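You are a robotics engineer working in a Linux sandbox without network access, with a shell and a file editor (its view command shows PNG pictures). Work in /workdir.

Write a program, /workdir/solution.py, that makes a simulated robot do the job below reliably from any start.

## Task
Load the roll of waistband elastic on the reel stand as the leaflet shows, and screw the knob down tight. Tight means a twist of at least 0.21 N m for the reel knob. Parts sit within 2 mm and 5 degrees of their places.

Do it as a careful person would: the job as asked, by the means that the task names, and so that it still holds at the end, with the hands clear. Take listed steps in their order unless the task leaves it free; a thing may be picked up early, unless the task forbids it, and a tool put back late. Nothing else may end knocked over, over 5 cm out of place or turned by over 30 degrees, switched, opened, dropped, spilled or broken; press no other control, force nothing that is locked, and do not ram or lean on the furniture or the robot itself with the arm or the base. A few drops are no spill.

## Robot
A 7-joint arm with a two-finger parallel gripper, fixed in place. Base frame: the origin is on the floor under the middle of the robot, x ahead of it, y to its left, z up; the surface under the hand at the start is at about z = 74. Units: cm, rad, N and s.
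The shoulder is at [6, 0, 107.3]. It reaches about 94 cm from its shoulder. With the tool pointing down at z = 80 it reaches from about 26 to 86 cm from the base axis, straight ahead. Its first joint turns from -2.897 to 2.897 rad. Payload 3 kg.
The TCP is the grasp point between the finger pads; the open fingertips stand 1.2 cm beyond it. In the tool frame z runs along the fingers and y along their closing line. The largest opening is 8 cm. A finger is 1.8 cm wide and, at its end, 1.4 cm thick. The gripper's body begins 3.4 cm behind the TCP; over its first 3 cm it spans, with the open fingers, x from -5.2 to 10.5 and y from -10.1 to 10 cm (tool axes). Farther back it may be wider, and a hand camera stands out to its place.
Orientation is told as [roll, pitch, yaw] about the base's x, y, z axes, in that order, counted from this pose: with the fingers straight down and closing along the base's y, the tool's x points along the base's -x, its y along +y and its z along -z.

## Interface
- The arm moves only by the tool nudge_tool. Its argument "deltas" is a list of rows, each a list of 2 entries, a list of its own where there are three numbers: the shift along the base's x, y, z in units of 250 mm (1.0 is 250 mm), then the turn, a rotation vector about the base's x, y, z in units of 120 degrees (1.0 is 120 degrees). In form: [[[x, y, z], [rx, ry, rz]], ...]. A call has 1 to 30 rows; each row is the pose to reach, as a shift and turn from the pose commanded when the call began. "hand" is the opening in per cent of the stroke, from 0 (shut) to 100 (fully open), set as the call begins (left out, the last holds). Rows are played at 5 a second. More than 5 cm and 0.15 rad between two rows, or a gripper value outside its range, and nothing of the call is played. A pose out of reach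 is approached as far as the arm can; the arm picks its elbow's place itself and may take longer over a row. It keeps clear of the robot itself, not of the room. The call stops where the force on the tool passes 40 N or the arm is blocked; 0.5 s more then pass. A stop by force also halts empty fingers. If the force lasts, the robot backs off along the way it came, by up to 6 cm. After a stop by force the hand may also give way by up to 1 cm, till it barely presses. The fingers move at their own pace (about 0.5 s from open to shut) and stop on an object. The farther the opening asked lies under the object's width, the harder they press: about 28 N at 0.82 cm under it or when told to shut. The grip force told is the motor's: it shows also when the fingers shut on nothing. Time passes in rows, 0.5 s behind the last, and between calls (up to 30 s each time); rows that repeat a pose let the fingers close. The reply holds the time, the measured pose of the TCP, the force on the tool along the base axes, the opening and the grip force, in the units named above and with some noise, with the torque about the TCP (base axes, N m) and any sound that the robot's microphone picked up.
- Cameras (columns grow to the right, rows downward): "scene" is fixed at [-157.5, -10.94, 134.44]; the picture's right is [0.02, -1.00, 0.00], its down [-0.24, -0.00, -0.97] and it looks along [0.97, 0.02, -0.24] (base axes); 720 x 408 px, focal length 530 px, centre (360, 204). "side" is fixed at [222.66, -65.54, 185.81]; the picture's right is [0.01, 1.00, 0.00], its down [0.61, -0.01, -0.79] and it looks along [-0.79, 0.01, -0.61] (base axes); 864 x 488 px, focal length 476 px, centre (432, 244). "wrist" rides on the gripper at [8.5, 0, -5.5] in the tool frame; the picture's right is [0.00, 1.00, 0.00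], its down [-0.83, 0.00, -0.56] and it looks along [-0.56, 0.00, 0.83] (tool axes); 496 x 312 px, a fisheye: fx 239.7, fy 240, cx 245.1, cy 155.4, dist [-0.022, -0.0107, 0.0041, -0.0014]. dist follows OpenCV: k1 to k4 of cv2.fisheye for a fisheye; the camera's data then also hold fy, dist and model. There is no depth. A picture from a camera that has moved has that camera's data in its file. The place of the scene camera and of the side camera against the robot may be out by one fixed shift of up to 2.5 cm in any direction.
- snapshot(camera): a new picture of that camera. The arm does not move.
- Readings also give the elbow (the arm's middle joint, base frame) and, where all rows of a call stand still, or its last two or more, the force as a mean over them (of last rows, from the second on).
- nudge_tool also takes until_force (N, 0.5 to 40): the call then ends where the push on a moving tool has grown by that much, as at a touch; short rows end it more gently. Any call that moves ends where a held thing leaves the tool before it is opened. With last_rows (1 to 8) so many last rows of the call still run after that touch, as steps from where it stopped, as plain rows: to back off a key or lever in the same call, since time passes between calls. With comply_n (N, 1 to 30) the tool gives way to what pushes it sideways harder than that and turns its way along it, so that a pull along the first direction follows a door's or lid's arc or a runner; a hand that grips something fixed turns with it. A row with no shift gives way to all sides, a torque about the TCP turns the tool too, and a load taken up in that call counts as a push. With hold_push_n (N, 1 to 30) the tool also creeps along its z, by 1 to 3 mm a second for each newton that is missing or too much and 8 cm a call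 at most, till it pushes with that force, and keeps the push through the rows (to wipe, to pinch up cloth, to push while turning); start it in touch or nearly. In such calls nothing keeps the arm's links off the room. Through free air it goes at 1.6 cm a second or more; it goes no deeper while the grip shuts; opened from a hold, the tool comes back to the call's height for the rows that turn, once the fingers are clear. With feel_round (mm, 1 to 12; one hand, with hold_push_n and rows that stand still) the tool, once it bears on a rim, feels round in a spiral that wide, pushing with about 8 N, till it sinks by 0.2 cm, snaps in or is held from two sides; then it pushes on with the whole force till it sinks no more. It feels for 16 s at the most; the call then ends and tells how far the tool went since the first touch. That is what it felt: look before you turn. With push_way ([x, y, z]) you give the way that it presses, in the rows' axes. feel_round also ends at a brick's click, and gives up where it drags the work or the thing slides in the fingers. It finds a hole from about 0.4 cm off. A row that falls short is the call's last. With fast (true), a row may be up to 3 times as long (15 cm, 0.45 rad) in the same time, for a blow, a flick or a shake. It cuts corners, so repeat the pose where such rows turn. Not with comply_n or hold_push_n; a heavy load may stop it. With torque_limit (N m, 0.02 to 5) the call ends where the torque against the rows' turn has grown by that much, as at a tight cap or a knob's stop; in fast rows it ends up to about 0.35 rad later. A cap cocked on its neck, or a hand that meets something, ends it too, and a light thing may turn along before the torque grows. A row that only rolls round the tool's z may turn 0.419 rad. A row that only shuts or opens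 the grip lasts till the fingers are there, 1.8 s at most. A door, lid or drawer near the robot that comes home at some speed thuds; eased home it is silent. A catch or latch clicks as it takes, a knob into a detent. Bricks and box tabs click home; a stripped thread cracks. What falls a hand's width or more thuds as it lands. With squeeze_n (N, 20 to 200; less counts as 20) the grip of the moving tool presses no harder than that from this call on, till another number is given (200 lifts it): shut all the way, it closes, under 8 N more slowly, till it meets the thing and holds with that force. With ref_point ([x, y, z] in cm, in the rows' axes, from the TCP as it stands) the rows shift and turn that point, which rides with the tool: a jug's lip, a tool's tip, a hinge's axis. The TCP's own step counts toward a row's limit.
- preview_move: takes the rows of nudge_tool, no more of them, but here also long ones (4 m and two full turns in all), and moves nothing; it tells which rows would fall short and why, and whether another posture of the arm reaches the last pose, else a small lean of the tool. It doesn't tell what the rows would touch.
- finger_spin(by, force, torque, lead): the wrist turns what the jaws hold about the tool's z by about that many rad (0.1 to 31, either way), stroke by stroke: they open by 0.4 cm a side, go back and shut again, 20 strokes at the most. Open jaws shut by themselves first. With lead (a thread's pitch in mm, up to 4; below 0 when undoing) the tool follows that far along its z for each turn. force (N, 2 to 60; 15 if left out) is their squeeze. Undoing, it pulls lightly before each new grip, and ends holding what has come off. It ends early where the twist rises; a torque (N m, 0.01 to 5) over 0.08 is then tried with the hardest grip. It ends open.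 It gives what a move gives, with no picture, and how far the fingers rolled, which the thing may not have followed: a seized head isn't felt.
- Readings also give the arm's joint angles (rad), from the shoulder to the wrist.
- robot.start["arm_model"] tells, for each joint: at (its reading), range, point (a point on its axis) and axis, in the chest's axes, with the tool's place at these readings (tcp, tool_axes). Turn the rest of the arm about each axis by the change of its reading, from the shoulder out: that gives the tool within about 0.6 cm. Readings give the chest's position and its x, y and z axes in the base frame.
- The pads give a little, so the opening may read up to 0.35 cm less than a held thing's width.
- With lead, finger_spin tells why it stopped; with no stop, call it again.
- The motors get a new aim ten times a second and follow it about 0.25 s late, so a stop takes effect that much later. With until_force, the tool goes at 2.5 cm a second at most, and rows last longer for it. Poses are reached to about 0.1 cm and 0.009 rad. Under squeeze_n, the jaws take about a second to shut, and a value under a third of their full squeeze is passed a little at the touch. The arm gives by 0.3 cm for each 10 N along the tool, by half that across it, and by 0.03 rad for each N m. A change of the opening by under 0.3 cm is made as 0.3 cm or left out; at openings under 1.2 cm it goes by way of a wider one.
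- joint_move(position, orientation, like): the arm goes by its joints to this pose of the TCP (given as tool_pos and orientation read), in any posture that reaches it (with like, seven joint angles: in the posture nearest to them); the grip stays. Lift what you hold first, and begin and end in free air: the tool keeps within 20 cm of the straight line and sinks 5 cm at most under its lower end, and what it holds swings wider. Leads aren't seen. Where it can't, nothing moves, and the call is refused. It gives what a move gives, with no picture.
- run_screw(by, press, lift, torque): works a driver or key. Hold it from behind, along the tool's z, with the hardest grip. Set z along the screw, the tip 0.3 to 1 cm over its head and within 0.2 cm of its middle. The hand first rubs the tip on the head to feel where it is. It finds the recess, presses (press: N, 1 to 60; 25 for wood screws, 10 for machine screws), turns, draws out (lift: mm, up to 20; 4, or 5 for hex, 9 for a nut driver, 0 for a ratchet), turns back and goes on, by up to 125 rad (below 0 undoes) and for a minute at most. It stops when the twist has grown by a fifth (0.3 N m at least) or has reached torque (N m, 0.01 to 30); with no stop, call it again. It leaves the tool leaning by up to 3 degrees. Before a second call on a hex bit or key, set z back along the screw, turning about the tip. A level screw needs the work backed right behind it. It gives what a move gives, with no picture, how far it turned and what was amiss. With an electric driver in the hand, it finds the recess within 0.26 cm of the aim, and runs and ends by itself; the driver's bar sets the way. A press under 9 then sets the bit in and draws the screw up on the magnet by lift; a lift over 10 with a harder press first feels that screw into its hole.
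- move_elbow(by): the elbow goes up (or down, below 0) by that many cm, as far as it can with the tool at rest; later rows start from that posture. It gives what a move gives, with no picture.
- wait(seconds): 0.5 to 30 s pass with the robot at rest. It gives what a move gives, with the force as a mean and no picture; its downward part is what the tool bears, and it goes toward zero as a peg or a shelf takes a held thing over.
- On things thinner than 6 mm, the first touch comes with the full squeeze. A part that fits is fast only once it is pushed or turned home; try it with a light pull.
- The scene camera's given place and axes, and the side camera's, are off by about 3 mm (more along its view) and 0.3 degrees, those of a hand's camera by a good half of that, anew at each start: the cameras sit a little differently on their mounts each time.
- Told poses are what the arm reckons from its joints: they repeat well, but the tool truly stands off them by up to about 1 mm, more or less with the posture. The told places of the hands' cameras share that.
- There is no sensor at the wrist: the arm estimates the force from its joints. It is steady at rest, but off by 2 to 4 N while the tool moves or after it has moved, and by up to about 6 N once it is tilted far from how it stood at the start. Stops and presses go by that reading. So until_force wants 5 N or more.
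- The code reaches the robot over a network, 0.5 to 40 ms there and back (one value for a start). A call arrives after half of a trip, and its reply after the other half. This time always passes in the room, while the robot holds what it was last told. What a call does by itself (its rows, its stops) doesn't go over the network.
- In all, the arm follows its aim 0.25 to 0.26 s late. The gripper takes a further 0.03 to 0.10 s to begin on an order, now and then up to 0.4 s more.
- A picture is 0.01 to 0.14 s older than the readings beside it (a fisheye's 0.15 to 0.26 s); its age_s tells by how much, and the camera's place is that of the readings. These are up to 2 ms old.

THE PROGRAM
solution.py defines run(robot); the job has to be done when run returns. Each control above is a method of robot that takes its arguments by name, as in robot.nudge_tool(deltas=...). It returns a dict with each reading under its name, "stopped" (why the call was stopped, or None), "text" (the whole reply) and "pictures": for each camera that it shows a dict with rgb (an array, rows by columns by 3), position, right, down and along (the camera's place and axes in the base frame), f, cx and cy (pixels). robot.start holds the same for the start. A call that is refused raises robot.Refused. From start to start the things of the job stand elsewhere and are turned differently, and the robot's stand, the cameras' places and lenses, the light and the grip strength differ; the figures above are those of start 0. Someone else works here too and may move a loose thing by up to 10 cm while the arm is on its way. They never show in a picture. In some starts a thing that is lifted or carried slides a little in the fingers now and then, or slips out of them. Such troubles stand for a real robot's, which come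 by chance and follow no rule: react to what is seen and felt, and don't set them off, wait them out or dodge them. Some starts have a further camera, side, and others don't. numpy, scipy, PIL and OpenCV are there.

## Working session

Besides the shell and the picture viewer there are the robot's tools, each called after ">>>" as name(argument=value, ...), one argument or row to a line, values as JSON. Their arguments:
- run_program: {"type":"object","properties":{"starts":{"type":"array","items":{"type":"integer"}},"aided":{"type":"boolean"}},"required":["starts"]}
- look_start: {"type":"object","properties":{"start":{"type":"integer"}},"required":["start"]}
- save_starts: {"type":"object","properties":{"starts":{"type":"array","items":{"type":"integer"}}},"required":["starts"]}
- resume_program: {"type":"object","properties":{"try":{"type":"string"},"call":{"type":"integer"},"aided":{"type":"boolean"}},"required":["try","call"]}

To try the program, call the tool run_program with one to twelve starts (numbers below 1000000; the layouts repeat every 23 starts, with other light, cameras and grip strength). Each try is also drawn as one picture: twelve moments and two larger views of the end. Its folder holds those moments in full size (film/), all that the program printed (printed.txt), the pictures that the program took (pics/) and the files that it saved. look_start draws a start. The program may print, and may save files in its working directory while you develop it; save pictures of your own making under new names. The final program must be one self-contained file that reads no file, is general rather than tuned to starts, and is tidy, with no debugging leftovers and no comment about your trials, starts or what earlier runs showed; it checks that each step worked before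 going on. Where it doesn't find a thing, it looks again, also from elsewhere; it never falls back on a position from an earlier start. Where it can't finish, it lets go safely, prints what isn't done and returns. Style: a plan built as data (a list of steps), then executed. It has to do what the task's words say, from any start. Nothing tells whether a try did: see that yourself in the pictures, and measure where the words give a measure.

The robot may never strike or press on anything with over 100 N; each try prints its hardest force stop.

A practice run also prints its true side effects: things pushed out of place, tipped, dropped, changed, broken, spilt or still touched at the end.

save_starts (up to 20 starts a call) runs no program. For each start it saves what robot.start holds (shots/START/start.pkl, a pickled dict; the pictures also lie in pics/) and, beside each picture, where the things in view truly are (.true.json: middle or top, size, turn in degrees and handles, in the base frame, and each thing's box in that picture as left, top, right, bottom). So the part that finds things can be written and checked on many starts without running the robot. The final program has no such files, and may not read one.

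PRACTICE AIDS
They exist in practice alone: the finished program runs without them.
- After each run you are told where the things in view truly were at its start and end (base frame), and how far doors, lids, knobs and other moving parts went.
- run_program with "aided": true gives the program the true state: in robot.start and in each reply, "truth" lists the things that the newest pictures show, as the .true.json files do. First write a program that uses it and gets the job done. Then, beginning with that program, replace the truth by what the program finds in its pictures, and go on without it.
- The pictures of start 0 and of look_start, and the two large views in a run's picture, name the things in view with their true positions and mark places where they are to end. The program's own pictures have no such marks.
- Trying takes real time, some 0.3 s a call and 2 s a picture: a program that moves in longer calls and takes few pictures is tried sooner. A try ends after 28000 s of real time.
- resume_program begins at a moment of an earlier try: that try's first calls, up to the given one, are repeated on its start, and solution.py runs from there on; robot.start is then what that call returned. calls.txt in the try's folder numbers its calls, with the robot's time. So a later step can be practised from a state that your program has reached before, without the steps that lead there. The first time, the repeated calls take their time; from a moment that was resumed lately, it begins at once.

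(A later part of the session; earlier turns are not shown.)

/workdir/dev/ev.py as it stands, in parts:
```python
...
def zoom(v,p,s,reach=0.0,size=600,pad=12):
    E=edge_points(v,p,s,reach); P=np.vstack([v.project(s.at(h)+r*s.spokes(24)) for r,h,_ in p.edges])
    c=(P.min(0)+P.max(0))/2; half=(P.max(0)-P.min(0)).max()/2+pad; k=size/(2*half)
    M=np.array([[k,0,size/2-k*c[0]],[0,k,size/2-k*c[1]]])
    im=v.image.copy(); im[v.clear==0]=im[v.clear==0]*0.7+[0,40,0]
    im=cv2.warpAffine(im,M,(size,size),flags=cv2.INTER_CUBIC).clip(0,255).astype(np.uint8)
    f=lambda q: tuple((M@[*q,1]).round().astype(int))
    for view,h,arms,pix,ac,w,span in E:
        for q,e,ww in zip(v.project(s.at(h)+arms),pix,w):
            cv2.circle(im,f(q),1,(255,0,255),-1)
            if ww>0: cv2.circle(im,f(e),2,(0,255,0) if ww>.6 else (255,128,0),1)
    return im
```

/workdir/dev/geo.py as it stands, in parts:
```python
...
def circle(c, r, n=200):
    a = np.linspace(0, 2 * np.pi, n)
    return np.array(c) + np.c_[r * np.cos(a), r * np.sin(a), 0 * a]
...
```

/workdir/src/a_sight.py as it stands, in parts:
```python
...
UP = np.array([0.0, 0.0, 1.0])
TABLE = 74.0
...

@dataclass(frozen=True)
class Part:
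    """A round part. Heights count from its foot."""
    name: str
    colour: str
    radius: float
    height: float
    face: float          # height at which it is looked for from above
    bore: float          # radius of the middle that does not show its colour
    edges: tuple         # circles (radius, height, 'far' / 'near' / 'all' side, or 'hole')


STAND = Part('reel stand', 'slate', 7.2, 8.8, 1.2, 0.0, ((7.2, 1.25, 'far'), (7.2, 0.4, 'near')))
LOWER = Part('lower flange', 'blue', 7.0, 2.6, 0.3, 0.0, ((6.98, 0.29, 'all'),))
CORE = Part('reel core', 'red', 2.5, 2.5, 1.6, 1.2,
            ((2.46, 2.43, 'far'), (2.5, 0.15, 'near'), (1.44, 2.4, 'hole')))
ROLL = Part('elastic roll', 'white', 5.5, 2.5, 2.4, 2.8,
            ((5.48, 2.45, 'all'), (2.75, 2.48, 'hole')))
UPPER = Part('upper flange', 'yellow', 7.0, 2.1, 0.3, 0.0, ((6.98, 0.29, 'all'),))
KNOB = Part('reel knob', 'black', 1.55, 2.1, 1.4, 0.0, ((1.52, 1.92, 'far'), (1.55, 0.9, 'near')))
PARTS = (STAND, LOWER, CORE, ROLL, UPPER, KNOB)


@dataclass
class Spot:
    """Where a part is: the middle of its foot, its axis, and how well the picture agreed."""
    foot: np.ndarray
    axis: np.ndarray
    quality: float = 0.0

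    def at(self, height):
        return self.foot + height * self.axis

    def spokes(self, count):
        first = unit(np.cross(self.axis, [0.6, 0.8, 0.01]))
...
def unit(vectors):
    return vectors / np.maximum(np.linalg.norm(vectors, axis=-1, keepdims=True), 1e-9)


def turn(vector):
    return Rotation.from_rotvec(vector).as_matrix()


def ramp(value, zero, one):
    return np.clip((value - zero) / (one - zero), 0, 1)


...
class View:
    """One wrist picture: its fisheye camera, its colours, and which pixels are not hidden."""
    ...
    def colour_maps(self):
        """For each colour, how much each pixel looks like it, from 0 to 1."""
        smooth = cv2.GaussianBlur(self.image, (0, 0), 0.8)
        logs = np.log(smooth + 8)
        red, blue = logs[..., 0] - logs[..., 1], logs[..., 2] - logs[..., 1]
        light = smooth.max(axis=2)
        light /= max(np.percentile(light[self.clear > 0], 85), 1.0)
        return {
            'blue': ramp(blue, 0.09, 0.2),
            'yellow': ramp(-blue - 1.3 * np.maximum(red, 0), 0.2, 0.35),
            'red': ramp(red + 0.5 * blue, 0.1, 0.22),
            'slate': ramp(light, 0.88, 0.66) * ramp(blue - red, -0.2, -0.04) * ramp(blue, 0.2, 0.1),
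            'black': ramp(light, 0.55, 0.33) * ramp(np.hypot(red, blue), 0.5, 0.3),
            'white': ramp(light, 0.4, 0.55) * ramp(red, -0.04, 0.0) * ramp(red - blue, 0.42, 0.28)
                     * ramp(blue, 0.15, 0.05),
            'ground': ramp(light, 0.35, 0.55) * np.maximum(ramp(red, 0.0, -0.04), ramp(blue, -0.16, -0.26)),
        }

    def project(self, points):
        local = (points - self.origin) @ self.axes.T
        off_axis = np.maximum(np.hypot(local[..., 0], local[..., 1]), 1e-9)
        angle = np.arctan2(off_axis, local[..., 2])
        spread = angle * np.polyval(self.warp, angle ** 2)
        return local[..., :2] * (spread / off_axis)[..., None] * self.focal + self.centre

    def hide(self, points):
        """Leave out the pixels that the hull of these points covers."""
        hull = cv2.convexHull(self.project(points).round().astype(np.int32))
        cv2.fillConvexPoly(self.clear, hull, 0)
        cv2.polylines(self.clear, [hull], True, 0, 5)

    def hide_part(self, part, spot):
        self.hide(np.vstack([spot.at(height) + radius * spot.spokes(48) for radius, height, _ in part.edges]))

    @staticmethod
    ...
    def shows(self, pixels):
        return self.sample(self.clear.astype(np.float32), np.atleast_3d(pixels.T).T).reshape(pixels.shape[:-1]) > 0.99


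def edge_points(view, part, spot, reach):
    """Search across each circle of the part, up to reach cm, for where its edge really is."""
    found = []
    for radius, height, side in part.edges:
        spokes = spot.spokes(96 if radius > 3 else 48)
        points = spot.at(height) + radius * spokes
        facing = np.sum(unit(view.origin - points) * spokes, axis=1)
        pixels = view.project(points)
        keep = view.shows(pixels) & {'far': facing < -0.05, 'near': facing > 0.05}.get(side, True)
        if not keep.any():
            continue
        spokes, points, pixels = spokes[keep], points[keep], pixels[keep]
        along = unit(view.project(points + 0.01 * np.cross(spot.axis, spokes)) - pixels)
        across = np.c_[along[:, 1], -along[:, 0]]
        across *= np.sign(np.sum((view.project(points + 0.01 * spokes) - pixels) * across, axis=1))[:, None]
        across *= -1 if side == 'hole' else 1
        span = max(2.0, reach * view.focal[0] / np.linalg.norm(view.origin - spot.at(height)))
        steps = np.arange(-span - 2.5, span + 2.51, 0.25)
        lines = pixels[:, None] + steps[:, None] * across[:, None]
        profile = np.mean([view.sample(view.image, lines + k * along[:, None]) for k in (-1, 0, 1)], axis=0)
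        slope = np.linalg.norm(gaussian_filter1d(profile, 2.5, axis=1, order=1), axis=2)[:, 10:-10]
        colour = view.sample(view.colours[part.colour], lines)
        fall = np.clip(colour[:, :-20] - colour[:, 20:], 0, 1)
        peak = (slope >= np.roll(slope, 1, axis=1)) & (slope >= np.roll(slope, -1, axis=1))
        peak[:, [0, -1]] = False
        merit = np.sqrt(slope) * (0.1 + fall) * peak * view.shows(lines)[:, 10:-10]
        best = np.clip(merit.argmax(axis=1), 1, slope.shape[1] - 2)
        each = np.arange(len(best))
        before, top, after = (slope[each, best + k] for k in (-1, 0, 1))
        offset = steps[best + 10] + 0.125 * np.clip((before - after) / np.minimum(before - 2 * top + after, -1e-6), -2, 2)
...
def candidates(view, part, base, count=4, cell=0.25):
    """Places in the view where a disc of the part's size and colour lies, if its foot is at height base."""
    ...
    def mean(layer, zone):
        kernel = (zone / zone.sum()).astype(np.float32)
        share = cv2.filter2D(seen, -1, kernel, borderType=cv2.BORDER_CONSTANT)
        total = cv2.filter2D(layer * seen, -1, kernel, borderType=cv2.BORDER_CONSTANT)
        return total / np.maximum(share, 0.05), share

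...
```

View /tmp/a.png

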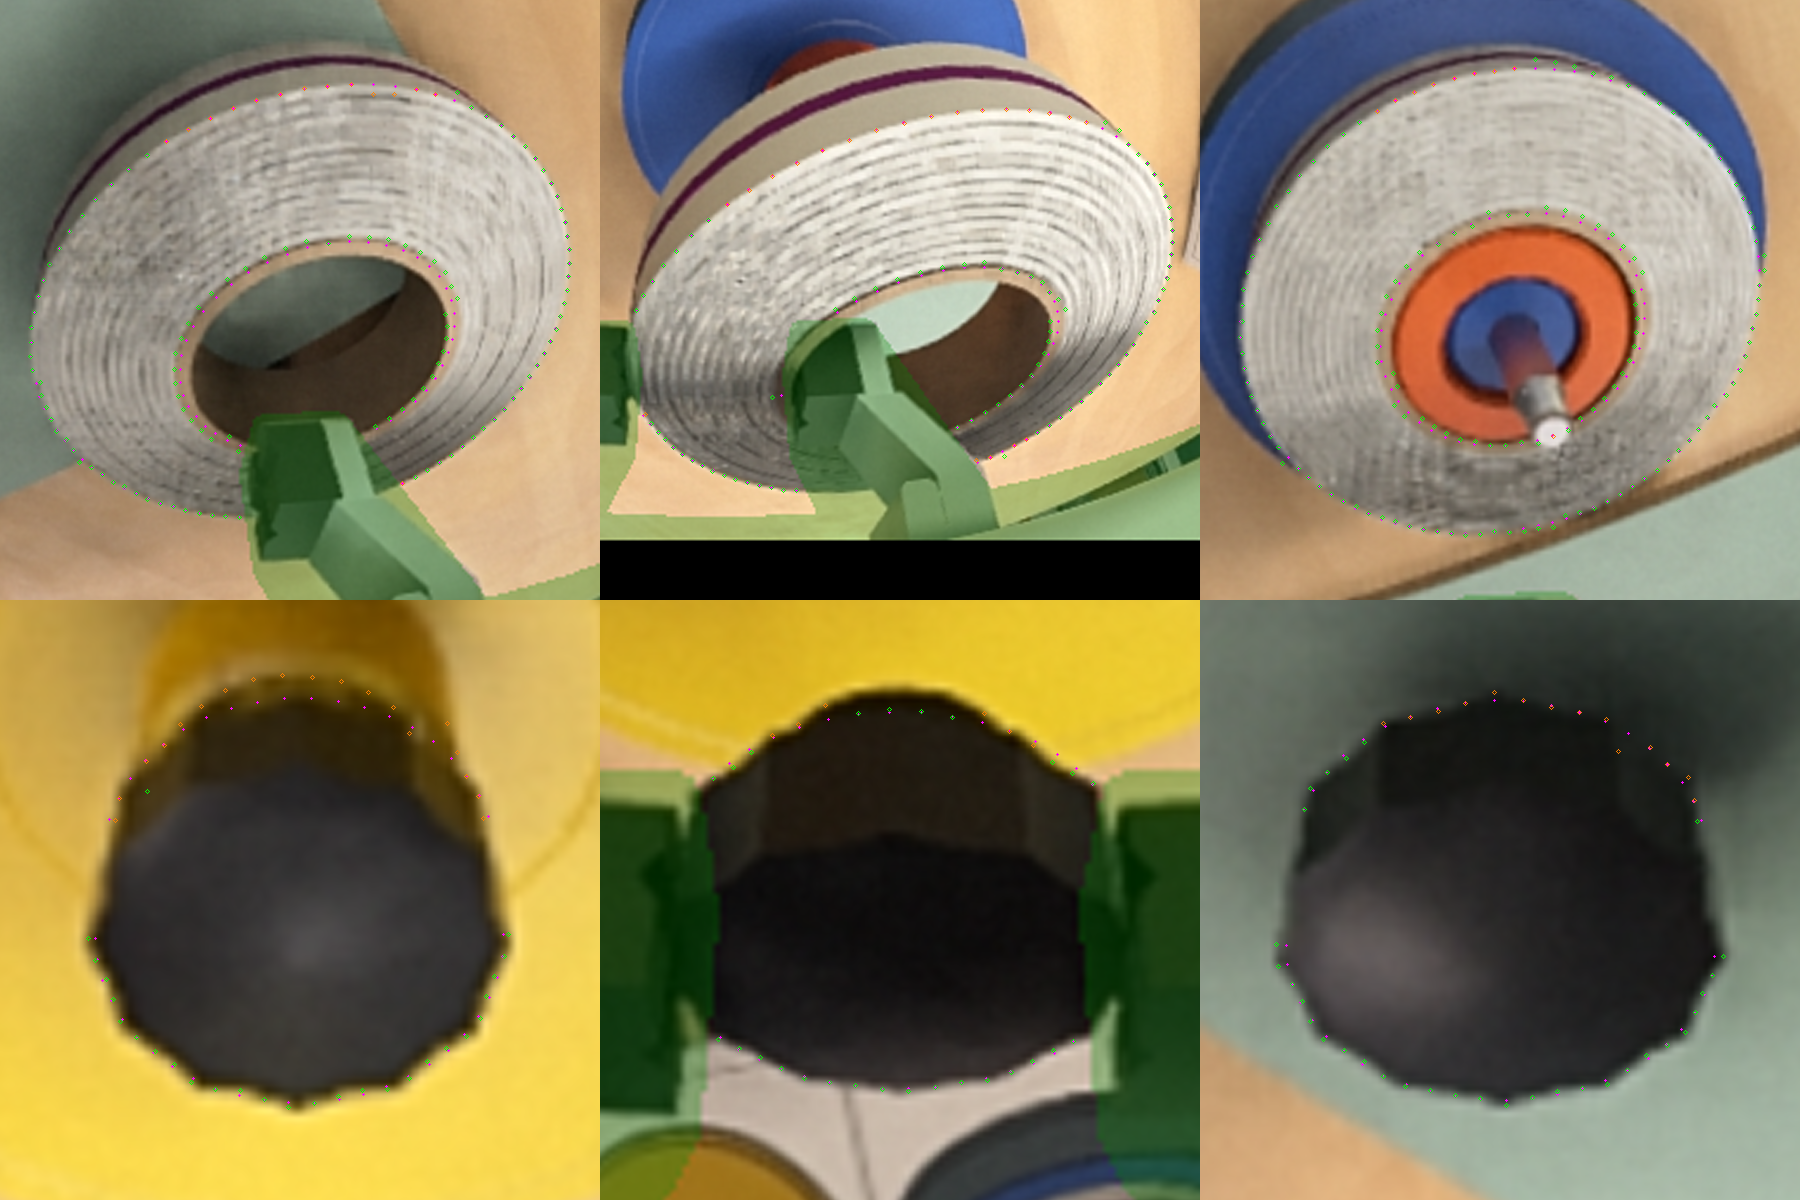

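```bash
cd /workdir; python3 - <<'EOF'
s=open('src/a_sight.py').read()
a=s.index("@dataclass(frozen=True)\nclass Part"); b=s.index("@dataclass\nclass Spot")
s=s[:a]+'''@dataclass(frozen=True)
class Circle:
    """A round edge of a part: the 'far' or 'near' half of its outline, 'all' round, or a 'hole'."""
    radius: float
    height: float
    side: str
    colour: str = ''


@dataclass(frozen=True)
class Part:
    """A round part. Heights count from its foot."""
    name: str
    colour: str
    radius: float
    height: float
    face: float          # height of the disc that shows from above
    bore: float          # radius of the middle that does not show its colour
    circles: tuple


STAND = Part('reel stand', 'slate', 7.2, 8.8, 1.3, 0.0, (Circle(7.16, 1.3, 'all'),))
LOWER = Part('lower flange', 'blue', 7.0, 2.6, 0.3, 0.0, (Circle(6.98, 0.29, 'all'),))
CORE = Part('reel core', 'red', 2.5, 2.5, 1.6, 1.2,
            (Circle(2.46, 2.43, 'far'), Circle(2.5, 0.15, 'near'), Circle(1.44, 2.4, 'hole')))
ROLL = Part('elastic roll', 'white', 5.5, 2.5, 2.4, 2.8,
            (Circle(5.48, 2.45, 'far'), Circle(5.5, 1.05, 'near', 'purple'), Circle(2.83, 2.45, 'hole')))
UPPER = Part('upper flange', 'yellow', 7.0, 2.1, 0.3, 0.0, (Circle(6.98, 0.29, 'all'),))
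KNOB = Part('reel knob', 'black', 1.55, 2.1, 1.4, 0.0,
            (Circle(1.52, 1.92, 'far'), Circle(1.55, 0.9, 'near'), Circle(0.8, 0.0, 'near')))
PARTS = (STAND, LOWER, CORE, ROLL, UPPER, KNOB)


'''+s[b:]
s=s.replace("""        self.hide(np.vstack([spot.at(height) + radius * spot.spokes(48) for radius, height, _ in part.edges]))
""","""        wall = (0.0, part.height) if part.bore else (0.0, part.face)
        self.hide(np.vstack([spot.at(height) + part.radius * spot.spokes(48) for height in wall]))
""")
s=s.replace("""    for radius, height, side in part.edges:
        spokes = spot.spokes(96 if radius > 3 else 48)
""","""    for circle in part.circles:
        radius, height, side = circle.radius, circle.height, circle.side
        spokes = spot.spokes(96 if radius > 3 else 48 if radius > 1 else 24)
""")
s=s.replace("""        keep = view.shows(pixels) & {'far': facing < -0.05, 'near': facing > 0.05}.get(side, True)
""","""        keep = view.shows(pixels) & {'far': facing < -0.05, 'near': facing > 0.15}.get(side, True)
        for other in part.circles:
            if side == other.side == 'near' and other is not circle:
                rays, middle = points - view.origin, spot.at(other.height) - view.origin
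                crossings = rays * (middle @ spot.axis / (rays @ spot.axis))[:, None]
                keep &= np.linalg.norm(crossings - middle, axis=1) > other.radius + 0.05
""")
s=s.replace("view.colours[part.colour], lines)","view.colours[circle.colour or part.colour], lines)")
s=s.replace("ramp(np.hypot(red, blue), 0.5, 0.3)","ramp(np.hypot(red, blue), 0.9, 0.6)")
s=s.replace("""            'slate':""","""            'purple': ramp(np.minimum(red, blue), -0.08, 0.15),
            'slate':""")
open('src/a_sight.py','w').write(s)
s=open('dev/ev.py').read()
s=s.replace("v.project(s.at(h)+r*s.spokes(24)) for r,h,_ in p.edges","v.project(s.at(c.height)+c.radius*s.spokes(24)) for c in p.circles")
open('dev/ev.py','w').write(s)
EOF
cat > src/b_arm.py <<'EOF'


# ---------------------------------------------------------------- moving

SHOULDER = np.array([6.0, 0.0, 107.3])
DOWN = np.diag([-1.0, 1.0, -1.0])       # the tool's axes with the fingers straight down


@dataclass
class Pose:
    """The TCP and the tool's axes, as columns."""
    point: np.ndarray
    axes: np.ndarray

    def shifted(self, by):
        return Pose(self.point + by, self.axes)

    def drawn_back(self, distance):
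        return self.shifted(-distance * self.axes[:, 2])

    def at_height(self, z):
        return self.shifted((z - self.point[2]) * UP)

    def to_base(self, spot):
        return Spot(self.point + self.axes @ spot.foot, self.axes @ spot.axis)

    def to_tool(self, spot):
        return Spot((spot.foot - self.point) @ self.axes, spot.axis @ self.axes)

    def in_reach(self, spare=0.8):
        """The wrist lies 21 cm behind and 8.8 cm beside the TCP, at most 71.9 cm from the shoulder."""
        arm = self.point - SHOULDER
        along = arm @ self.axes[:, 2]
        return np.hypot(along - 21.0, np.sqrt(arm @ arm - along ** 2) - 8.8) < 71.9 - spare


def bearing(point):
    """Direction and level distance of a point from the shoulder."""
    x, y = point[:2] - SHOULDER[:2]
    return np.arctan2(y, x), np.hypot(x, y)


def point_at(direction, distance, z):
    return np.array([SHOULDER[0] + distance * np.cos(direction), SHOULDER[1] + distance * np.sin(direction), z])


def posed(point, spin=0.0, lean=0.0):
    """Fingers down, camera toward the robot; then spun about the fingers and leaned outward."""
    return Pose(point, turn(bearing(point)[0] * UP) @ turn([0, -lean, 0]) @ turn(spin * UP) @ DOWN)


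def path(start, end, pace, eased):
    """Poses from start to end, round the shoulder, so that the wrist never passes its stop."""
    ends = []
    for pose in (start, end):
        twist = Rotation.from_matrix(posed(pose.point).axes.T @ pose.axes).as_rotvec()
        ends.append(np.r_[bearing(pose.point), pose.point[2], twist])
    change = ends[1] - ends[0]
    length = np.linalg.norm([change[0] * max(ends[0][1], ends[1][1]), change[1], change[2]])
    angle = abs(change[0]) + np.linalg.norm(change[3:])
    count = int(np.ceil(max(length / pace, angle / 0.095, 1)))
    poses = []
    for share in np.arange(1, count + 1) / count:
        state = ends[0] + change * (share * share * (3 - 2 * share) if eased else share)
        point = point_at(*state[:3])
        poses.append(Pose(point, posed(point).axes @ turn(state[3:])))
    return poses


class Arm:
    """The robot's controls, in poses."""

    def __init__(self, robot):
        self.robot = robot
        self.reading = robot.start
        self.aim = self.pose
        self.camera_error = np.zeros(3)

    @property
    def pose(self):
        axes = Rotation.from_euler('xyz', self.reading['orientation']).as_matrix() @ DOWN
        return Pose(np.array(self.reading['tool_pos'], float), axes)

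    @property
    def gap(self):
        return self.reading['finger_gap']

    def play(self, poses, **options):
        """One call through these poses. True if it got to the last."""
        rows = [[list((pose.point - self.aim.point) / 25.0),
                 list(Rotation.from_matrix(pose.axes @ self.aim.axes.T).as_rotvec() / np.radians(120))]
                for pose in poses]
        self.reading = self.robot.nudge_tool(deltas=rows, **options)
        arrived = not self.reading['stopped'] and np.linalg.norm(self.pose.point - poses[-1].point) < 0.8
        self.aim = poses[-1] if arrived and 'hold_push_n' not in options else self.pose
        return arrived

    def move(self, *goals, pace=3.0, rest=2, eased=True, **options):
        """Go through the goals and stand still for some rows. True if it got there."""
        poses = [pose for ends in zip((self.aim,) + goals, goals) for pose in path(*ends, pace, eased)]
        poses += [goals[-1]] * rest
        return all(self.play(poses[first:first + 30], **options) for first in range(0, len(poses), 30))

    def creep(self, goal, pace=0.3, rest=1):
        """Go slowly and stop at a touch."""
        return self.move(goal, pace=pace, rest=rest, eased=False, until_force=7)

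    def open_to(self, width):
        self.play([self.aim], hand=min(width / 8.0, 1.0) * 100)

    def shut(self):
        self.play([self.aim] * 3, hand=0)

    def feel_for_hole(self, push):
        self.play([self.aim] * 3, hold_push_n=push, feel_round=4)

    def screw(self, angle, torque, pitch):
        self.reading = self.robot.finger_spin(by=angle, force=15, torque=torque, lead=pitch)
        self.aim = self.pose

    def look(self):
        picture = dict(self.robot.snapshot(camera='wrist')['pictures']['wrist'])
        axes = np.array([picture['right'], picture['down'], picture['along']])
        picture['position'] = picture['position'] + self.camera_error @ axes
        return View(picture, self.pose.point, self.pose.axes, self.gap)
EOF
cat > src/c_job.py <<'EOF'


# ---------------------------------------------------------------- the job

@dataclass(frozen=True)
class Fitting:
    """How a part is held and where it goes. Heights on the stand count from the stand's foot."""
    part: Part
    width: float         # of what the jaws close on
    offset: float        # from the part's axis to the middle of that
    grip: float          # TCP over the part's foot
    rock: float          # how far the closing jaws may tip it, rad
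    skew: float          # how askew it may lie in the jaws, rad
    entry: float         # its foot meets what it goes over
    seat: float          # its foot when it is home
    lowest: float        # the TCP, with the hand still clear of the spindle and the core


FITTINGS = {fitting.part: fitting for fitting in (
    Fitting(LOWER, width=2.8, offset=0.0, grip=2.4, rock=0.04, skew=0.2, entry=8.8, seat=3.0, lowest=5.7),
    Fitting(CORE, width=5.0, offset=0.0, grip=2.2, rock=0.12, skew=0.2, entry=5.6, seat=3.3, lowest=5.7),
    Fitting(ROLL, width=3.1, offset=3.95, grip=2.6, rock=0.35, skew=0.2, entry=5.8, seat=3.3, lowest=7.2),
    Fitting(UPPER, width=2.8, offset=0.0, grip=2.0, rock=0.04, skew=0.2, entry=8.8, seat=5.8, lowest=5.7),
    Fitting(KNOB, width=3.15, offset=0.0, grip=1.8, rock=0.2, skew=0.03, entry=8.8, seat=7.9, lowest=5.7),
)}
PITCH = 1.25             # of the stud, mm
TORQUE = 0.3             # asked of the knob, N m; it must come to at least 0.21
ATTEMPTS = 6


class Setback(Exception):
    """A step did not work out, and may be tried again."""


class Stuck(Exception):
    """The job cannot be finished."""


def hand_points(opening):
    """Points on the fingers and on the underside of the hand, in the tool's axes."""
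    fingers = [[x, side * (opening / 2 + y), z] for side in (-1, 1) for x in (-0.9, 0.0, 0.9)
               for y, z in ((0.0, 1.2), (1.4, 1.2), (1.5, -0.6), (2.6, -3.2))]
    body = [[x, y, -3.4] for x in np.linspace(-5.2, 10.5, 17) for y in np.linspace(-10.1, 10.1, 21)
            if abs(x) < 5.3 or abs(y) < 6]
    return np.array(fingers + body)


def clearance(points, part, spot):
    """How far the points stay from a part, taken as a disc with a post in its middle."""
    height = (points - spot.foot) @ spot.axis
    distance = np.linalg.norm(points - spot.foot - height[:, None] * spot.axis, axis=1)
    disc = np.maximum(distance - part.radius, height - (part.height if part.radius < 6 else part.face))
    post = np.maximum(distance - 1.4, height - part.height)
    return float(np.minimum(disc, post).min())


def apart(one, other):
    return float(np.linalg.norm((one.foot - other.foot)[:2]))


class Job:
    def __init__(self, robot):
        self.arm = Arm(robot)
        self.known = {}          # where each part was last seen
        self.stack = [STAND]     # what stands on the spindle's axis, from the bottom up
        self.held = None         # the part in the jaws
        self.hold = None         # and where it lies in the tool's axes
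        self.spin = 0.0

    # ---- looking

    def travel(self, *goals, **options):
        if not self.arm.move(*goals, **options):
            raise Setback('the arm was stopped on its way')

    def go_over(self, pose, **options):
        """Go to a pose by a way that passes over everything on the table."""
        safe = TABLE + STAND.height + 4.0
        here = self.arm.aim
        goals = [here.at_height(safe)] if here.point[2] < safe - 0.5 else []
        goals += [pose.at_height(safe)] if pose.point[2] < safe - 0.5 else []
        self.travel(*goals, pose, **options)

    def look(self):
        """A picture, less what the held part hides."""
        view = self.arm.look()
        if self.held:
            view.hide_part(self.held, self.arm.pose.to_base(self.hold))
        return view

    def sight(self, view, part, bases=(0.4,)):
        """The likeliest place of a part in a view, or None. bases: heights over the table to try."""
        for base in bases:
            found = []
            for score, guess in candidates(view, part, TABLE + base):
                if not 30 < bearing(guess.foot)[1] < 93:
                    continue
                if part.radius < 5 and (STAND not in self.known or apart(guess, self.known[STAND]) > 50):
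                    continue
                far = np.linalg.norm(view.origin - guess.foot) > 30
                spot = measure([view], part, guess, 1.2, (2.0, 0.5, 0.03) if far or part is KNOB else (2.0, 1.0, 0.1))
                if spot.quality > (0.7 if part.radius > 6 else 0.55):
                    spot.quality *= score
                    found.append(spot)
            if found:
                return max(found, key=lambda spot: spot.quality)
        return None

    def survey(self):
        """Look over the table from high up until every part is found."""
        first = bearing(self.arm.pose.point)[0]
        sweep = [first + np.radians(angle) for angle in (0, -35, 35, -70, 70, -105, 105)]
        sweep = [direction for direction in sweep if abs(direction) < np.radians(135)]
        seen_from = []
        while sweep:
            direction = sweep.pop(0)
            self.travel(posed(point_at(direction, 49.0, TABLE + 38.0)), hand=100)
            seen_from.append(direction)
            view = self.look()
            for part in PARTS:
                spot = self.sight(view, part)
                if spot and (part not in self.known or spot.quality > self.known[part].quality):
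                    self.known[part] = spot
                if spot and part is STAND:
                    view.hide(np.vstack([spot.at(h) + 2.0 * spot.spokes(8) for h in (1.0, part.height)]))
            if STAND in self.known:
                middle = bearing(self.known[STAND].foot)[0]
                unseen = [middle + turn_by for turn_by in (0.0, -0.45, 0.45)
                          if min(abs(middle + turn_by - np.array(seen_from))) < 0.2]
                if unseen[:1] == [middle] and len(self.known) == len(PARTS):
                    return
                sweep = [middle + by for by in (0.0, -0.45, 0.45) if middle + by not in unseen]
        if STAND not in self.known:
            raise Stuck('the reel stand was not found')

    def lookouts(self, part):
        """Poses to look for a part from: about where it was, then over the whole table."""
        direction, distance = bearing(self.known.get(part, self.known[STAND]).foot)
        middle = bearing(self.known[STAND].foot)[0]
        distance = np.clip(distance, 48.0, 72.0)
        if self.held:
            for by in (18.0, -18.0, 26.0, -26.0):
                yield posed(point_at(direction + by / distance, distance - 4.0, TABLE + 18.0))
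            return
        yield posed(point_at(direction, distance - 2.0, TABLE + 24.0))
        for by in (0.0, -0.45, 0.45):
            yield posed(point_at(middle + by, 49.0, TABLE + 38.0))
        for by in (0.35, 0.0, -0.35):
            yield posed(point_at(middle + by, 68.0, TABLE + 30.0))
        for by in (-0.4, 0.4):
            yield posed(point_at(middle + by, 40.0, TABLE + 30.0))

    def bases(self, part):
        """Heights over the table at which a part may lie."""
        if part in self.stack:
            return (FITTINGS[part].seat if part in FITTINGS else 0.0,)
        return (0.4,) + tuple(FITTINGS[other].seat + other.face if other in FITTINGS else other.face
                              for other in self.stack if other.radius > 5)

    def close_look(self, part):
        """Look at a part from just over where it was last seen. Gives the view, or None if it is not there."""
        for _ in range(3):
            last = self.known[part]
            direction, distance = bearing(last.foot)
            height = max(last.at(part.face)[2] + 10.0, TABLE + STAND.height + 4.0)
            if part in self.stack:
                height = max(height, TABLE + STAND.height + 6.0)
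            self.go_over(posed(point_at(direction, min(distance, 79.0), height), self.spin), hand=100)
            view = self.look()
            spot = self.sight(view, part, self.bases(part))
            if not spot:
                return None
            self.known[part] = spot
            if apart(spot, last) < 3.0:
                return view
        return None

    def find(self, part):
        """Measure a part from close by; where it is gone, search for it."""
        view = self.close_look(part) if part in self.known else None
        for pose in self.lookouts(part):
            if view:
                break
            self.go_over(pose)
            spot = self.sight(self.look(), part, self.bases(part))
            if spot:
                self.known[part] = spot
                view = self.close_look(part)
        if not view:
            raise Stuck(f'the {part.name} was not found')
        return view

    def calibrate(self, part):
        """Find how far the camera sits from its told place, by measuring one part from several sides."""
        for _ in range(3):
            views = [self.find(part)]
            over = self.arm.aim.point
            for spin, lean in ((0.0, -0.4), (1.1, 0.0), (-1.1, 0.0)):
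                self.travel(posed(over, spin, lean))
                views.append(self.look())
            spots = [measure([view], part, self.known[part]) for view in views]
            terms = np.vstack([np.c_[np.eye(3), -view.axes.T] for view in views] + [np.c_[np.zeros((3, 3)), 0.1 * np.eye(3)]])
            feet = np.concatenate([spot.foot for spot in spots] + [np.zeros(3)])
            answer = np.linalg.lstsq(terms, feet, rcond=None)[0]
            if min(spot.quality for spot in spots) > 0.6 and np.abs(terms @ answer - feet).max() < 0.2:
                self.arm.camera_error += answer[3:]
                return
        raise Stuck('the hand camera could not be checked')

    # ---- the stand and what is on it

    def on_stand(self, height):
        return Spot(self.known[STAND].foot + height * UP, UP)

    def seat_of(self, part):
        return self.on_stand(FITTINGS[part].seat if part in FITTINGS else 0.0)

    def stand_is_under(self, part, spot):
        """Put the stand, and all that is on it, under a part of the stack that was just measured."""
        self.known[STAND] = Spot(np.r_[spot.at(part.face)[:2], self.known[STAND].foot[2]], UP)
        for other in self.stack[1:]:
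            self.known[other] = self.seat_of(other)

    def track_stand(self, view):
        """Measure the stand by the topmost wide rim on it. False if it is not where it was."""
        rim = [part for part in self.stack if part.radius > 6][-1]
        for part in self.stack[self.stack.index(rim) + 1:]:
            view.hide_part(part, self.seat_of(part))
        spot = measure([view], rim, self.seat_of(rim), 0.8, (1.0, 0.01, 0.002))
        if spot.quality < 0.5 or apart(spot, self.known[STAND]) > 1.0:
            return False
        self.stand_is_under(rim, spot)
        return True

    def find_stand(self):
        """Find the stand anew, with an empty hand or past a held part."""
        top = [part for part in self.stack if part.radius > 5][-1]
        if not self.held:
            self.spin = 0.0
            self.find(top)
            self.stand_is_under(top, self.known[top])
            return
        for pose in self.lookouts(top):
            self.travel(pose, pace=2.0)
            spot = self.sight(self.look(), top, self.bases(top))
            if spot:
                self.stand_is_under(top, spot)
                return
        raise Setback('the stand does not show past the held part')

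    # ---- picking up

    def obstacles(self, part, view):
        """What lies about a part: the stack, and the loose parts as this view shows them."""
        found = [(other, self.seat_of(other)) for other in self.stack if other is not part]
        for other in PARTS:
            if other is not part and other not in self.stack:
                spot = self.sight(view, other)
                found += [(other, place) for place in (spot, self.known.get(other)) if place]
        return found

    def plan_grasp(self, fitting, spot, obstacles):
        """The grasp in reach that keeps the hand clearest and holds the part straightest: (pose, spin)."""
        part, points = fitting.part, hand_points(fitting.width + 1.4)
        floor = part.face if part.radius > 6 else 0.0
        tilt = turn(np.cross(UP, spot.axis))
        wanted = -np.pi / 2 if fitting.offset else 0.0
        options = []
        for spin in np.radians(np.arange(-105, 106, 15)):
            wall = -np.sign(-spin) * (tilt @ posed(spot.foot, spin).axes[:, 1])
            for lean in np.radians(np.arange(0, 27, 1.0)):
                axes = tilt @ posed(spot.foot, spin, lean).axes
                sunk = -(points @ axes.T @ spot.axis)[:24].min()
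                pose = Pose(spot.at(max(fitting.grip, floor + sunk + 0.15)) + fitting.offset * wall, axes)
                if pose.in_reach():
                    break
            rock, skew = np.abs(np.arcsin(spot.axis @ axes[:, :2]))[::-1]
            if not pose.in_reach() or rock > fitting.rock or (fitting.offset and spin == 0):
                continue
            hand = pose.point + points @ axes.T
            room = min([clearance(hand, *other) for other in obstacles] + [hand[24:, 2].min() - TABLE - 0.8])
            cost = 4 * max(0.8 - room, 0) + 0.2 * abs(spin - wanted) + 2 * lean + 1.5 * (skew > fitting.skew)
            options.append((cost, spin, pose))
        if not options:
            raise Stuck(f'the {part.name} is out of reach')
        _, spin, pose = min(options, key=lambda option: option[0])
        return pose, spin

    def confirm(self, part, views):
        """Take one more picture of a part on the way to it, and measure it from all of them."""
        view, last = self.look(), self.known[part]
        sway = (1.0, 0.5, 0.01 if part is KNOB else 0.1)
        alone = measure([view], part, last, 0.4, (0.3, 0.1, 0.02))
        if alone.quality < 0.35 or apart(alone, last) > 0.5:
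            raise Setback(f'the {part.name} is no longer where it was')
        views.append(view)
        self.known[part] = measure(views, part, last, 0.2, sway)

    def pick(self, fitting):
        part = fitting.part
        self.spin = -np.pi / 2 if fitting.offset else 0.0
        views = [self.find(part)]
        if part is KNOB:
            self.known[part] = measure(views, part, Spot(self.known[part].foot, UP), 0.3, (1.0, 0.5, 0.01))
        obstacles = self.obstacles(part, views[0])
        grasp, self.spin = self.plan_grasp(fitting, self.known[part], obstacles)
        ready = grasp.drawn_back(4.5)
        self.travel(Pose(self.arm.aim.point, grasp.axes), ready, hand=(fitting.width + 1.4) / 8 * 100)
        for _ in range(2):
            before = self.known[part]
            self.confirm(part, views)
            grasp = grasp.shifted(self.known[part].at(fitting.grip) - before.at(fitting.grip))
            if not self.arm.creep(grasp, pace=0.5, rest=2):
                raise Setback(f'the fingers met something on the way to the {part.name}')
        self.arm.shut()
        lying = self.arm.pose.to_tool(self.known[part])
        axis = unit(lying.axis * [1, 0, 1])
        middle = lying.at(fitting.grip) * [1, 0, 1] + [0, np.sign(lying.foot[1]) * fitting.offset, 0]
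        self.held, self.hold = part, Spot(middle - fitting.grip * axis, axis)
        self.check_grip()

    def check_grip(self):
        part = self.held
        if abs(self.arm.gap - FITTINGS[part].width) > 0.6:
            self.held = None
            raise Setback(f'the {part.name} is not in the jaws')

    # ---- putting on

    def holding_at(self, foot):
        """The pose that holds the part upright with its foot at this point."""
        axes = posed(foot, self.spin).axes
        lean = np.cross(axes @ self.hold.axis, UP)
        axes = turn(unit(lean) * np.arcsin(np.linalg.norm(lean))) @ axes
        return Pose(foot - axes @ self.hold.foot, axes)

    def carry(self, *goals):
        arrived = self.arm.move(*goals, pace=2.0)
        self.check_grip()
        if not arrived:
            raise Setback('the arm was stopped on its way')

    def measure_hold(self, view):
        """See how the held part lies in the jaws now."""
        part, pose = self.held, self.arm.pose
        sway = (0.1, 0.3, 0.01) if part is KNOB else (0.5, 0.5, 0.1)
        spot = max((measure([view], part, pose.to_base(self.hold), reach, sway) for reach in (0.3, 1.0)),
                   key=lambda spot: spot.quality)
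        if spot.quality < 0.35:
            raise Setback(f'the {part.name} lies askew in the jaws')
        self.hold = pose.to_tool(spot)
        view.hide_part(part, spot)

    def bring_over_stand(self):
        """Carry the part low to the stand's side, then up and over the spindle."""
        part = self.held
        foot = self.arm.aim.to_base(self.hold).foot
        over = self.on_stand(STAND.height + 1.0).foot
        low = max(foot[2] + 1.5, TABLE + 5.0)
        away = (foot - over) * [1, 1, 0]
        goals = [self.arm.aim.shifted((low - foot[2]) * UP)]
        if np.linalg.norm(away) > part.radius + STAND.radius + 3.0:
            side = np.r_[(over + unit(away) * (part.radius + STAND.radius + 1.5))[:2], low]
            goals.append(self.holding_at(side))
        self.carry(*goals, goals[-1].shifted((over[2] - low) * UP), self.holding_at(over))

    def line_up(self, height):
        """Hold the part over the spindle with its foot at this height, by sight."""
        for _ in range(5):
            view = self.arm.look()
            self.measure_hold(view)
            if not self.track_stand(view):
                self.carry(self.holding_at(np.r_[self.arm.aim.to_base(self.hold).foot[:2], TABLE + STAND.height + 2.0]))
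                self.find_stand()
                self.carry(self.holding_at(self.on_stand(STAND.height + 1.0).foot))
                continue
            goal, now = self.holding_at(self.on_stand(height).foot), self.arm.pose
            miss = self.on_stand(height).foot - now.to_base(self.hold).foot
            if np.linalg.norm(miss[:2]) < 0.06 and abs(miss[2]) < 0.2:
                return
            if abs(miss[2]) < 0.2:
                goal = goal.shifted(self.arm.aim.point - now.point)
            level = [goal.at_height(self.arm.aim.point[2])] if np.linalg.norm(miss[:2]) > 0.3 else []
            self.carry(*level, goal)
        if np.linalg.norm(miss[:2]) > 0.3:
            raise Setback(f'the {self.held.name} does not line up with the spindle')

    def foot_height(self):
        return self.arm.pose.to_base(self.hold).foot[2] - self.known[STAND].foot[2]

    def lower(self, fitting):
        """Let the part down toward its seat, as far as it goes and the hand has room."""
        drop = min(self.foot_height() - fitting.seat - 0.05,
                   self.arm.pose.point[2] - self.known[STAND].foot[2] - fitting.lowest)
        arrived = drop < 0.1 or self.arm.creep(self.arm.aim.shifted(-drop * UP))
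        self.check_grip()
        return arrived

    def thread_on(self, fitting):
        """Slide the held part over the spindle, the hub or the core."""
        for _ in range(3):
            self.line_up(fitting.entry + 0.5)
            if not self.lower(fitting) and self.foot_height() > fitting.entry - 0.7:
                self.arm.feel_for_hole(8)
                self.arm.move(self.arm.aim.shifted(0.25 * UP), rest=0)
                self.check_grip()
            self.measure_hold(self.arm.look())
            if self.foot_height() < fitting.entry - 0.6:
                return
            self.carry(self.arm.aim.shifted((STAND.height + 1.0 - self.foot_height()) * UP))
        raise Setback(f'the {fitting.part.name} does not go on')

    def let_go(self):
        width = self.arm.gap + (0.45 if FITTINGS[self.held].offset else 1.2)
        self.known[self.held], self.held = self.arm.pose.to_base(self.hold), None
        self.arm.open_to(width)
        self.arm.move(self.arm.aim.at_height(max(self.arm.aim.point[2] + 3.0, TABLE + STAND.height + 6.0)), pace=1.5)

    def is_home(self, fitting):
        """Look whether the part sits level on its seat."""
        part = fitting.part
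        self.go_over(posed(self.on_stand(STAND.height + 6.0).foot, self.spin), hand=100)
        spot = measure([self.look()], part, self.seat_of(part), 0.6, (1.0, 0.5, 0.05))
        miss = spot.foot - self.seat_of(part).foot
        return spot.quality > 0.5 and np.linalg.norm(miss[:2]) < 0.5 and abs(miss[2]) < 0.2 and spot.axis[2] > np.cos(0.06)

    def mount(self, part):
        """Put a part in its place on the stand."""
        fitting = FITTINGS[part]
        for _ in range(ATTEMPTS):
            try:
                self.pick(fitting)
                self.bring_over_stand()
                self.thread_on(fitting)
                self.let_go()
                if self.is_home(fitting):
                    self.stack.append(part)
                    return
                raise Setback(f'the {part.name} is not home')
            except Setback as setback:
                print(f'Trying again: {setback}.')
                self.free_hand()
        raise Stuck(f'the {part.name} could not be put on')

    def start_knob(self, part):
        fitting = FITTINGS[part]
        self.pick(fitting)
        self.bring_over_stand()
        self.line_up(fitting.entry + 0.5)
        self.lower(fitting)
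        self.arm.feel_for_hole(5)
        self.arm.look()

    def free_hand(self):
        if self.held:
            raise Stuck('part in hand')
        self.arm.open_to(self.arm.gap + 0.5)
        self.arm.move(self.arm.aim.drawn_back(4.0))

    def measure_stand(self):
        self.find(STAND)


PLAN = (
    ('look over the table', Job.survey, ()),
    ('check the hand camera', Job.calibrate, (LOWER,)),
    ('measure the stand', Job.measure_stand, ()),
    ('put the lower flange on the spindle', Job.mount, (LOWER,)),
    ('put the core over its hub', Job.mount, (CORE,)),
    ('put the roll over the core', Job.mount, (ROLL,)),
    ('put the upper flange on', Job.mount, (UPPER,)),
    ('start the knob on the stud', Job.start_knob, (KNOB,)),
)


def run(robot):
    job = Job(robot)
    for number, (title, action, arguments) in enumerate(PLAN):
        try:
            action(job, *arguments)
        except (Stuck, Setback, robot.Refused) as trouble:
            print(f'Stopped: {trouble}. Not done: ' + '; '.join(step[0] for step in PLAN[number:]) + '.')
            return
        print(f'Done: {title}.')
EOF
cat > dev/hook.py <<'EOF'


import pickle as _pk, builtins as _b, sys as _sys, traceback as _tb
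_LOG = open('log.txt', 'w'); _T = {}; _N = [0]; _JOB = [None]
def _log(*a): _b.print(*a, file=_LOG, flush=True)
def print(*a):
    _log('PRINT', *a)
    if not str(a[0]).startswith('Done: '): _b.print(*a)
np.set_printoptions(precision=2, suppress=True)
def _who():
    f = _sys._getframe(2); names = []
    while f and len(names) < 9:
        if f.f_code.co_name not in ('<genexpr>', '<listcomp>', 'play', 'move', 'call', 'run', '_run'): names.append(f.f_code.co_name)
        f = f.f_back
    return '<'.join(names[:3])
_KNOWN = ('stopped', 'text', 'clock', 'tool_pos', 'orientation', 'force', 'torque', 'finger_gap', 'grasp_force', 'joint angles', 'elbow', "joints allow a turn about the tool's z of", 'chest position', 'chest axes', 'truth', 'pictures', 'mean force')
class _Robot:
    def __init__(s, r): s._r = r; s.start = r.start; s.Refused = r.Refused; s.last = r.start; s.truth(r.start, 'start')
    def truth(s, r, tag):
        for t in r.get('truth') or []:
            o = _T.get(t['name']); _T[t['name']] = t
            if t['name'] in [p.name for p in PARTS] or 'board' in t['name'] or 'leaflet' in t['name']:
                if o is None or np.abs(np.subtract(o['centre'], t['centre'])).max() > 0.15 or abs(o['tilt'] - t['tilt']) > 1:
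                    rel = ''
                    if _JOB[0] and _JOB[0].held and _JOB[0].held.name == t['name']:
                        p = Pose(np.array(s.last['tool_pos']), Rotation.from_euler('xyz', s.last['orientation']).as_matrix() @ DOWN); rel = 'in hand %s' % ((t['centre'] - p.point) @ p.axes)
                    _log('      TRUE', t['name'], t['centre'], 'tilt', t['tilt'], 'yaw', t['yaw'], t['foot_top_z'], rel)
    def __getattr__(s, name):
        def call(**kw):
            r = getattr(s._r, name)(**kw); who = _who()
            if name == 'snapshot':
                j = _JOB[0]
                _pk.dump(dict(pic=r['pictures'][kw['camera']], truth=r.get('truth'), state={k: v for k, v in s.last.items() if k != 'pictures'}, err=j.arm.camera_error.copy() if j else None, who=who, held=j.held.name if j and j.held else None), open('snap_%03d.pkl' % _N[0], 'wb'))
                _log('snap', _N[0], who); _N[0] += 1
            elif 'tool_pos' in r:
                s.last = r
                _log('%.1f' % r['clock'], who, len(kw.get('deltas', [])), {k: (round(v, 2) if isinstance(v, float) else v) for k, v in kw.items() if k != 'deltas'}, r['tool_pos'], r['orientation'], 'F', r['force'], 'Mz', r['torque'][2], 'gap', r['finger_gap'], 'STOP %s' % r['stopped'] if r['stopped'] else '', {k: v for k, v in r.items() if k not in _KNOWN} or '')
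            s.truth(r, name)
            return r
        return call
_measure = measure
def measure(views, part, guess, *a, **k):
    m = _measure(views, part, guess, *a, **k); t = _T.get(part.name)
    _log('   fit', part.name, _who.__call__() if 0 else _sys._getframe(1).f_code.co_name, len(views), m.foot, 'tilt', np.degrees(m.axis[:2]), 'q %.2f' % m.quality, 'moved', m.foot - guess.foot, 'err %s' % (m.at(part.height / 2) - [*t['centre'][:2], np.mean(t['foot_top_z']) if not t['tilt'] else t['centre'][2]]) if t else '')
    return m
_init = Job.__init__
def _init2(self, robot): _init(self, robot); _JOB[0] = self
Job.__init__ = _init2
_run = run
def run(robot):
    try: _run(_Robot(robot))
    except Exception: _log(_tb.format_exc()); raise
    _log('camera error', _JOB[0].arm.camera_error)
EOF
cat > mk.sh <<'EOF'
#!/bin/bash
cd /workdir; cat src/a_sight.py src/b_arm.py src/c_job.py > solution.py
for f in "$@"; do cat $f >> solution.py; done
python3 -c "import ast;ast.parse(open('solution.py').read())"
EOF
chmod +x mk.sh; ./mk.sh dev/hook.py
```

```text
(no output)
```

>>> run_program(
  starts=[46,48,59,61],
  aided=true,
)

```text
start 46: the program ran to its end; ended at 234 s after 164 calls; force stops 0; side effects: reel knob is still touched; picture: runs/010_start46/film.png
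truly, at the start (base frame, cm): reel stand middle [23.8, 65.2, 78.4], turned -11.0 degrees; lower flange middle [-2.0, 56.4, 76.1], turned -128.0 degrees; reel core middle [38.5, 61.3, 76.0], turned 166.0 degrees; elastic roll middle [40.8, 73.5, 76.0], turned -87.0 degrees; upper flange middle [4.5, 75.5, 75.8], turned 0.0 degrees; reel knob middle [47.0, 63.2, 75.8], turned -144.0 degrees; elastic board middle [44.8, 67.7, 74.4], turned 5.0 degrees
truly, at the end (base frame, cm): reel stand middle [23.8, 65.2, 78.4], turned -11.0 degrees; lower flange middle [23.7, 65.3, 78.3], turned -158.0 degrees; reel core middle [23.7, 65.3, 78.5], turned 172.0 degrees; elastic roll middle [23.6, 65.3, 78.5], turned -83.0 degrees; upper flange middle [23.8, 65.2, 80.8], turned -16.0 degrees; reel knob middle [23.8, 65.2, 83.7], turned -118.0 degrees; flange board middle [4.5, 67.5, 74.4], turned 0.0 degrees; elastic board middle [44.8, 67.7, 74.4], turned 5.0 degrees; leaflet middle [24.5, 94.5, 87.3], turned 0.0 degrees
Trying again: the reel core is not home.
Trying again: the reel core is not home.
Trying again: the fingers met something on the way to the upper flange.

start 48: the program ran to its end; ended at 234 s after 152 calls; force stops 0; side effects: reel knob is still touched; picture: runs/010_start48/film.png
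truly, at the start (base frame, cm): reel stand middle [63.9, -25.1, 78.4], turned -94.0 degrees; lower flange middle [59.5, -4.5, 76.1], turned -90.0 degrees; reel core middle [58.5, -41.0, 76.0], turned -90.0 degrees; elastic roll middle [73.0, -54.1, 75.9], turned 166.0 degrees; upper flange middle [75.5, -4.5, 75.8], turned -90.0 degrees; reel knob middle [60.4, -48.5, 75.8], turned 8.0 degrees; flange board middle [67.5, -4.5, 74.4], turned -90.0 degrees
truly, at the end (base frame, cm): reel stand middle [63.9, -25.2, 78.4], turned -95.0 degrees; lower flange middle [63.9, -25.2, 78.3], turned -101.0 degrees; reel core middle [63.9, -25.3, 78.5], turned -71.0 degrees; elastic roll middle [64.0, -25.3, 78.5], turned 177.0 degrees; upper flange middle [63.9, -25.2, 80.8], turned -111.0 degrees; reel knob middle [63.9, -25.2, 83.7], turned 19.0 degrees; elastic board middle [66.0, -44.5, 74.4], turned -90.0 degrees; flange board middle [67.5, -4.5, 74.4], turned -90.0 degrees; pink gift box lid middle [53.0, -21.5, 58.3], turned to -0.0 degrees (shut 90.0, open 0.0); leaflet middle [94.5, -24.5, 87.3], turned -90.0 degrees; layette board middle [53.0, -43.5, 58.6], turned -90.0 degrees; pink gift box middle [53.0, -3.9, 58.3], turned 180.0 degrees
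truly, parts that move: pink gift box lid turns from 90 (shut) to 0 (open) degrees: -0 at the start, -0 to -0 on the way, -0 at the end
Trying again: the reel core is not in the jaws.
Trying again: the reel core is not home.
Trying again: the fingers met something on the way to the upper flange.

start 59: the program ran to its end; ended at 82 s after 54 calls; force stops 0; side effects: none; picture: runs/010_start59/film.png
truly, at the start (base frame, cm): reel stand middle [64.8, -40.4, 78.4], turned -168.0 degrees; lower flange middle [54.5, -19.5, 76.1], turned -90.0 degrees; reel core middle [53.8, -55.6, 76.0], turned -90.0 degrees; elastic roll middle [70.4, -61.1, 76.0], turned -58.0 degrees; upper flange middle [70.5, -19.5, 75.8], turned -90.0 degrees; reel knob middle [55.3, -63.7, 75.8], turned -53.0 degrees; elastic board middle [61.3, -59.2, 74.4], turned -90.0 degrees
truly, at the end (base frame, cm): reel stand middle [64.8, -40.4, 78.4], turned -168.0 degrees; lower flange middle [64.8, -40.4, 78.3], turned -102.0 degrees; reel core middle [64.7, -40.5, 78.5], turned -76.0 degrees; elastic roll middle [70.4, -61.1, 76.0], turned -58.0 degrees; upper flange middle [70.5, -19.5, 75.8], turned -90.0 degrees; reel knob middle [55.3, -63.7, 75.8], turned -53.0 degrees; elastic board middle [61.3, -59.2, 74.4], turned -90.0 degrees; leaflet middle [89.5, -39.5, 87.3], turned -90.0 degrees; flange board middle [62.5, -19.5, 74.4], turned -90.0 degrees
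Stopped: the elastic roll is out of reach. Not done: put the roll over the core; put the upper flange on; start the knob on the stud.

start 61: the program ran to its end; ended at 162 s after 112 calls; force stops 0; side effects: reel knob is still touched; picture: runs/010_start61/film.png
truly, at the start (base frame, cm): reel stand middle [58.4, -32.7, 78.4], turned -89.0 degrees; lower flange middle [51.6, -5.5, 76.0], turned -24.0 degrees; reel core middle [56.3, -49.8, 76.0], turned -98.0 degrees; elastic roll middle [67.1, -61.7, 76.0], turned -133.0 degrees; upper flange middle [70.5, -11.5, 75.8], turned -5.0 degrees; reel knob middle [63.5, -47.5, 75.8], turned -129.0 degrees
truly, at the end (base frame, cm): reel stand middle [58.4, -32.7, 78.4], turned -89.0 degrees; lower flange middle [58.4, -32.7, 78.3], turned -48.0 degrees; reel core middle [58.5, -32.7, 78.5], turned -80.0 degrees; elastic roll middle [58.5, -32.7, 78.5], turned -121.0 degrees; upper flange middle [58.4, -32.7, 80.8], turned -27.0 degrees; reel knob middle [58.4, -32.7, 83.7], turned -119.0 degrees; flange board middle [62.5, -14.5, 74.4], turned -90.0 degrees; elastic board middle [63.2, -54.4, 74.4], turned -98.0 degrees; leaflet middle [89.5, -34.5, 87.3], turned -90.0 degrees
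```

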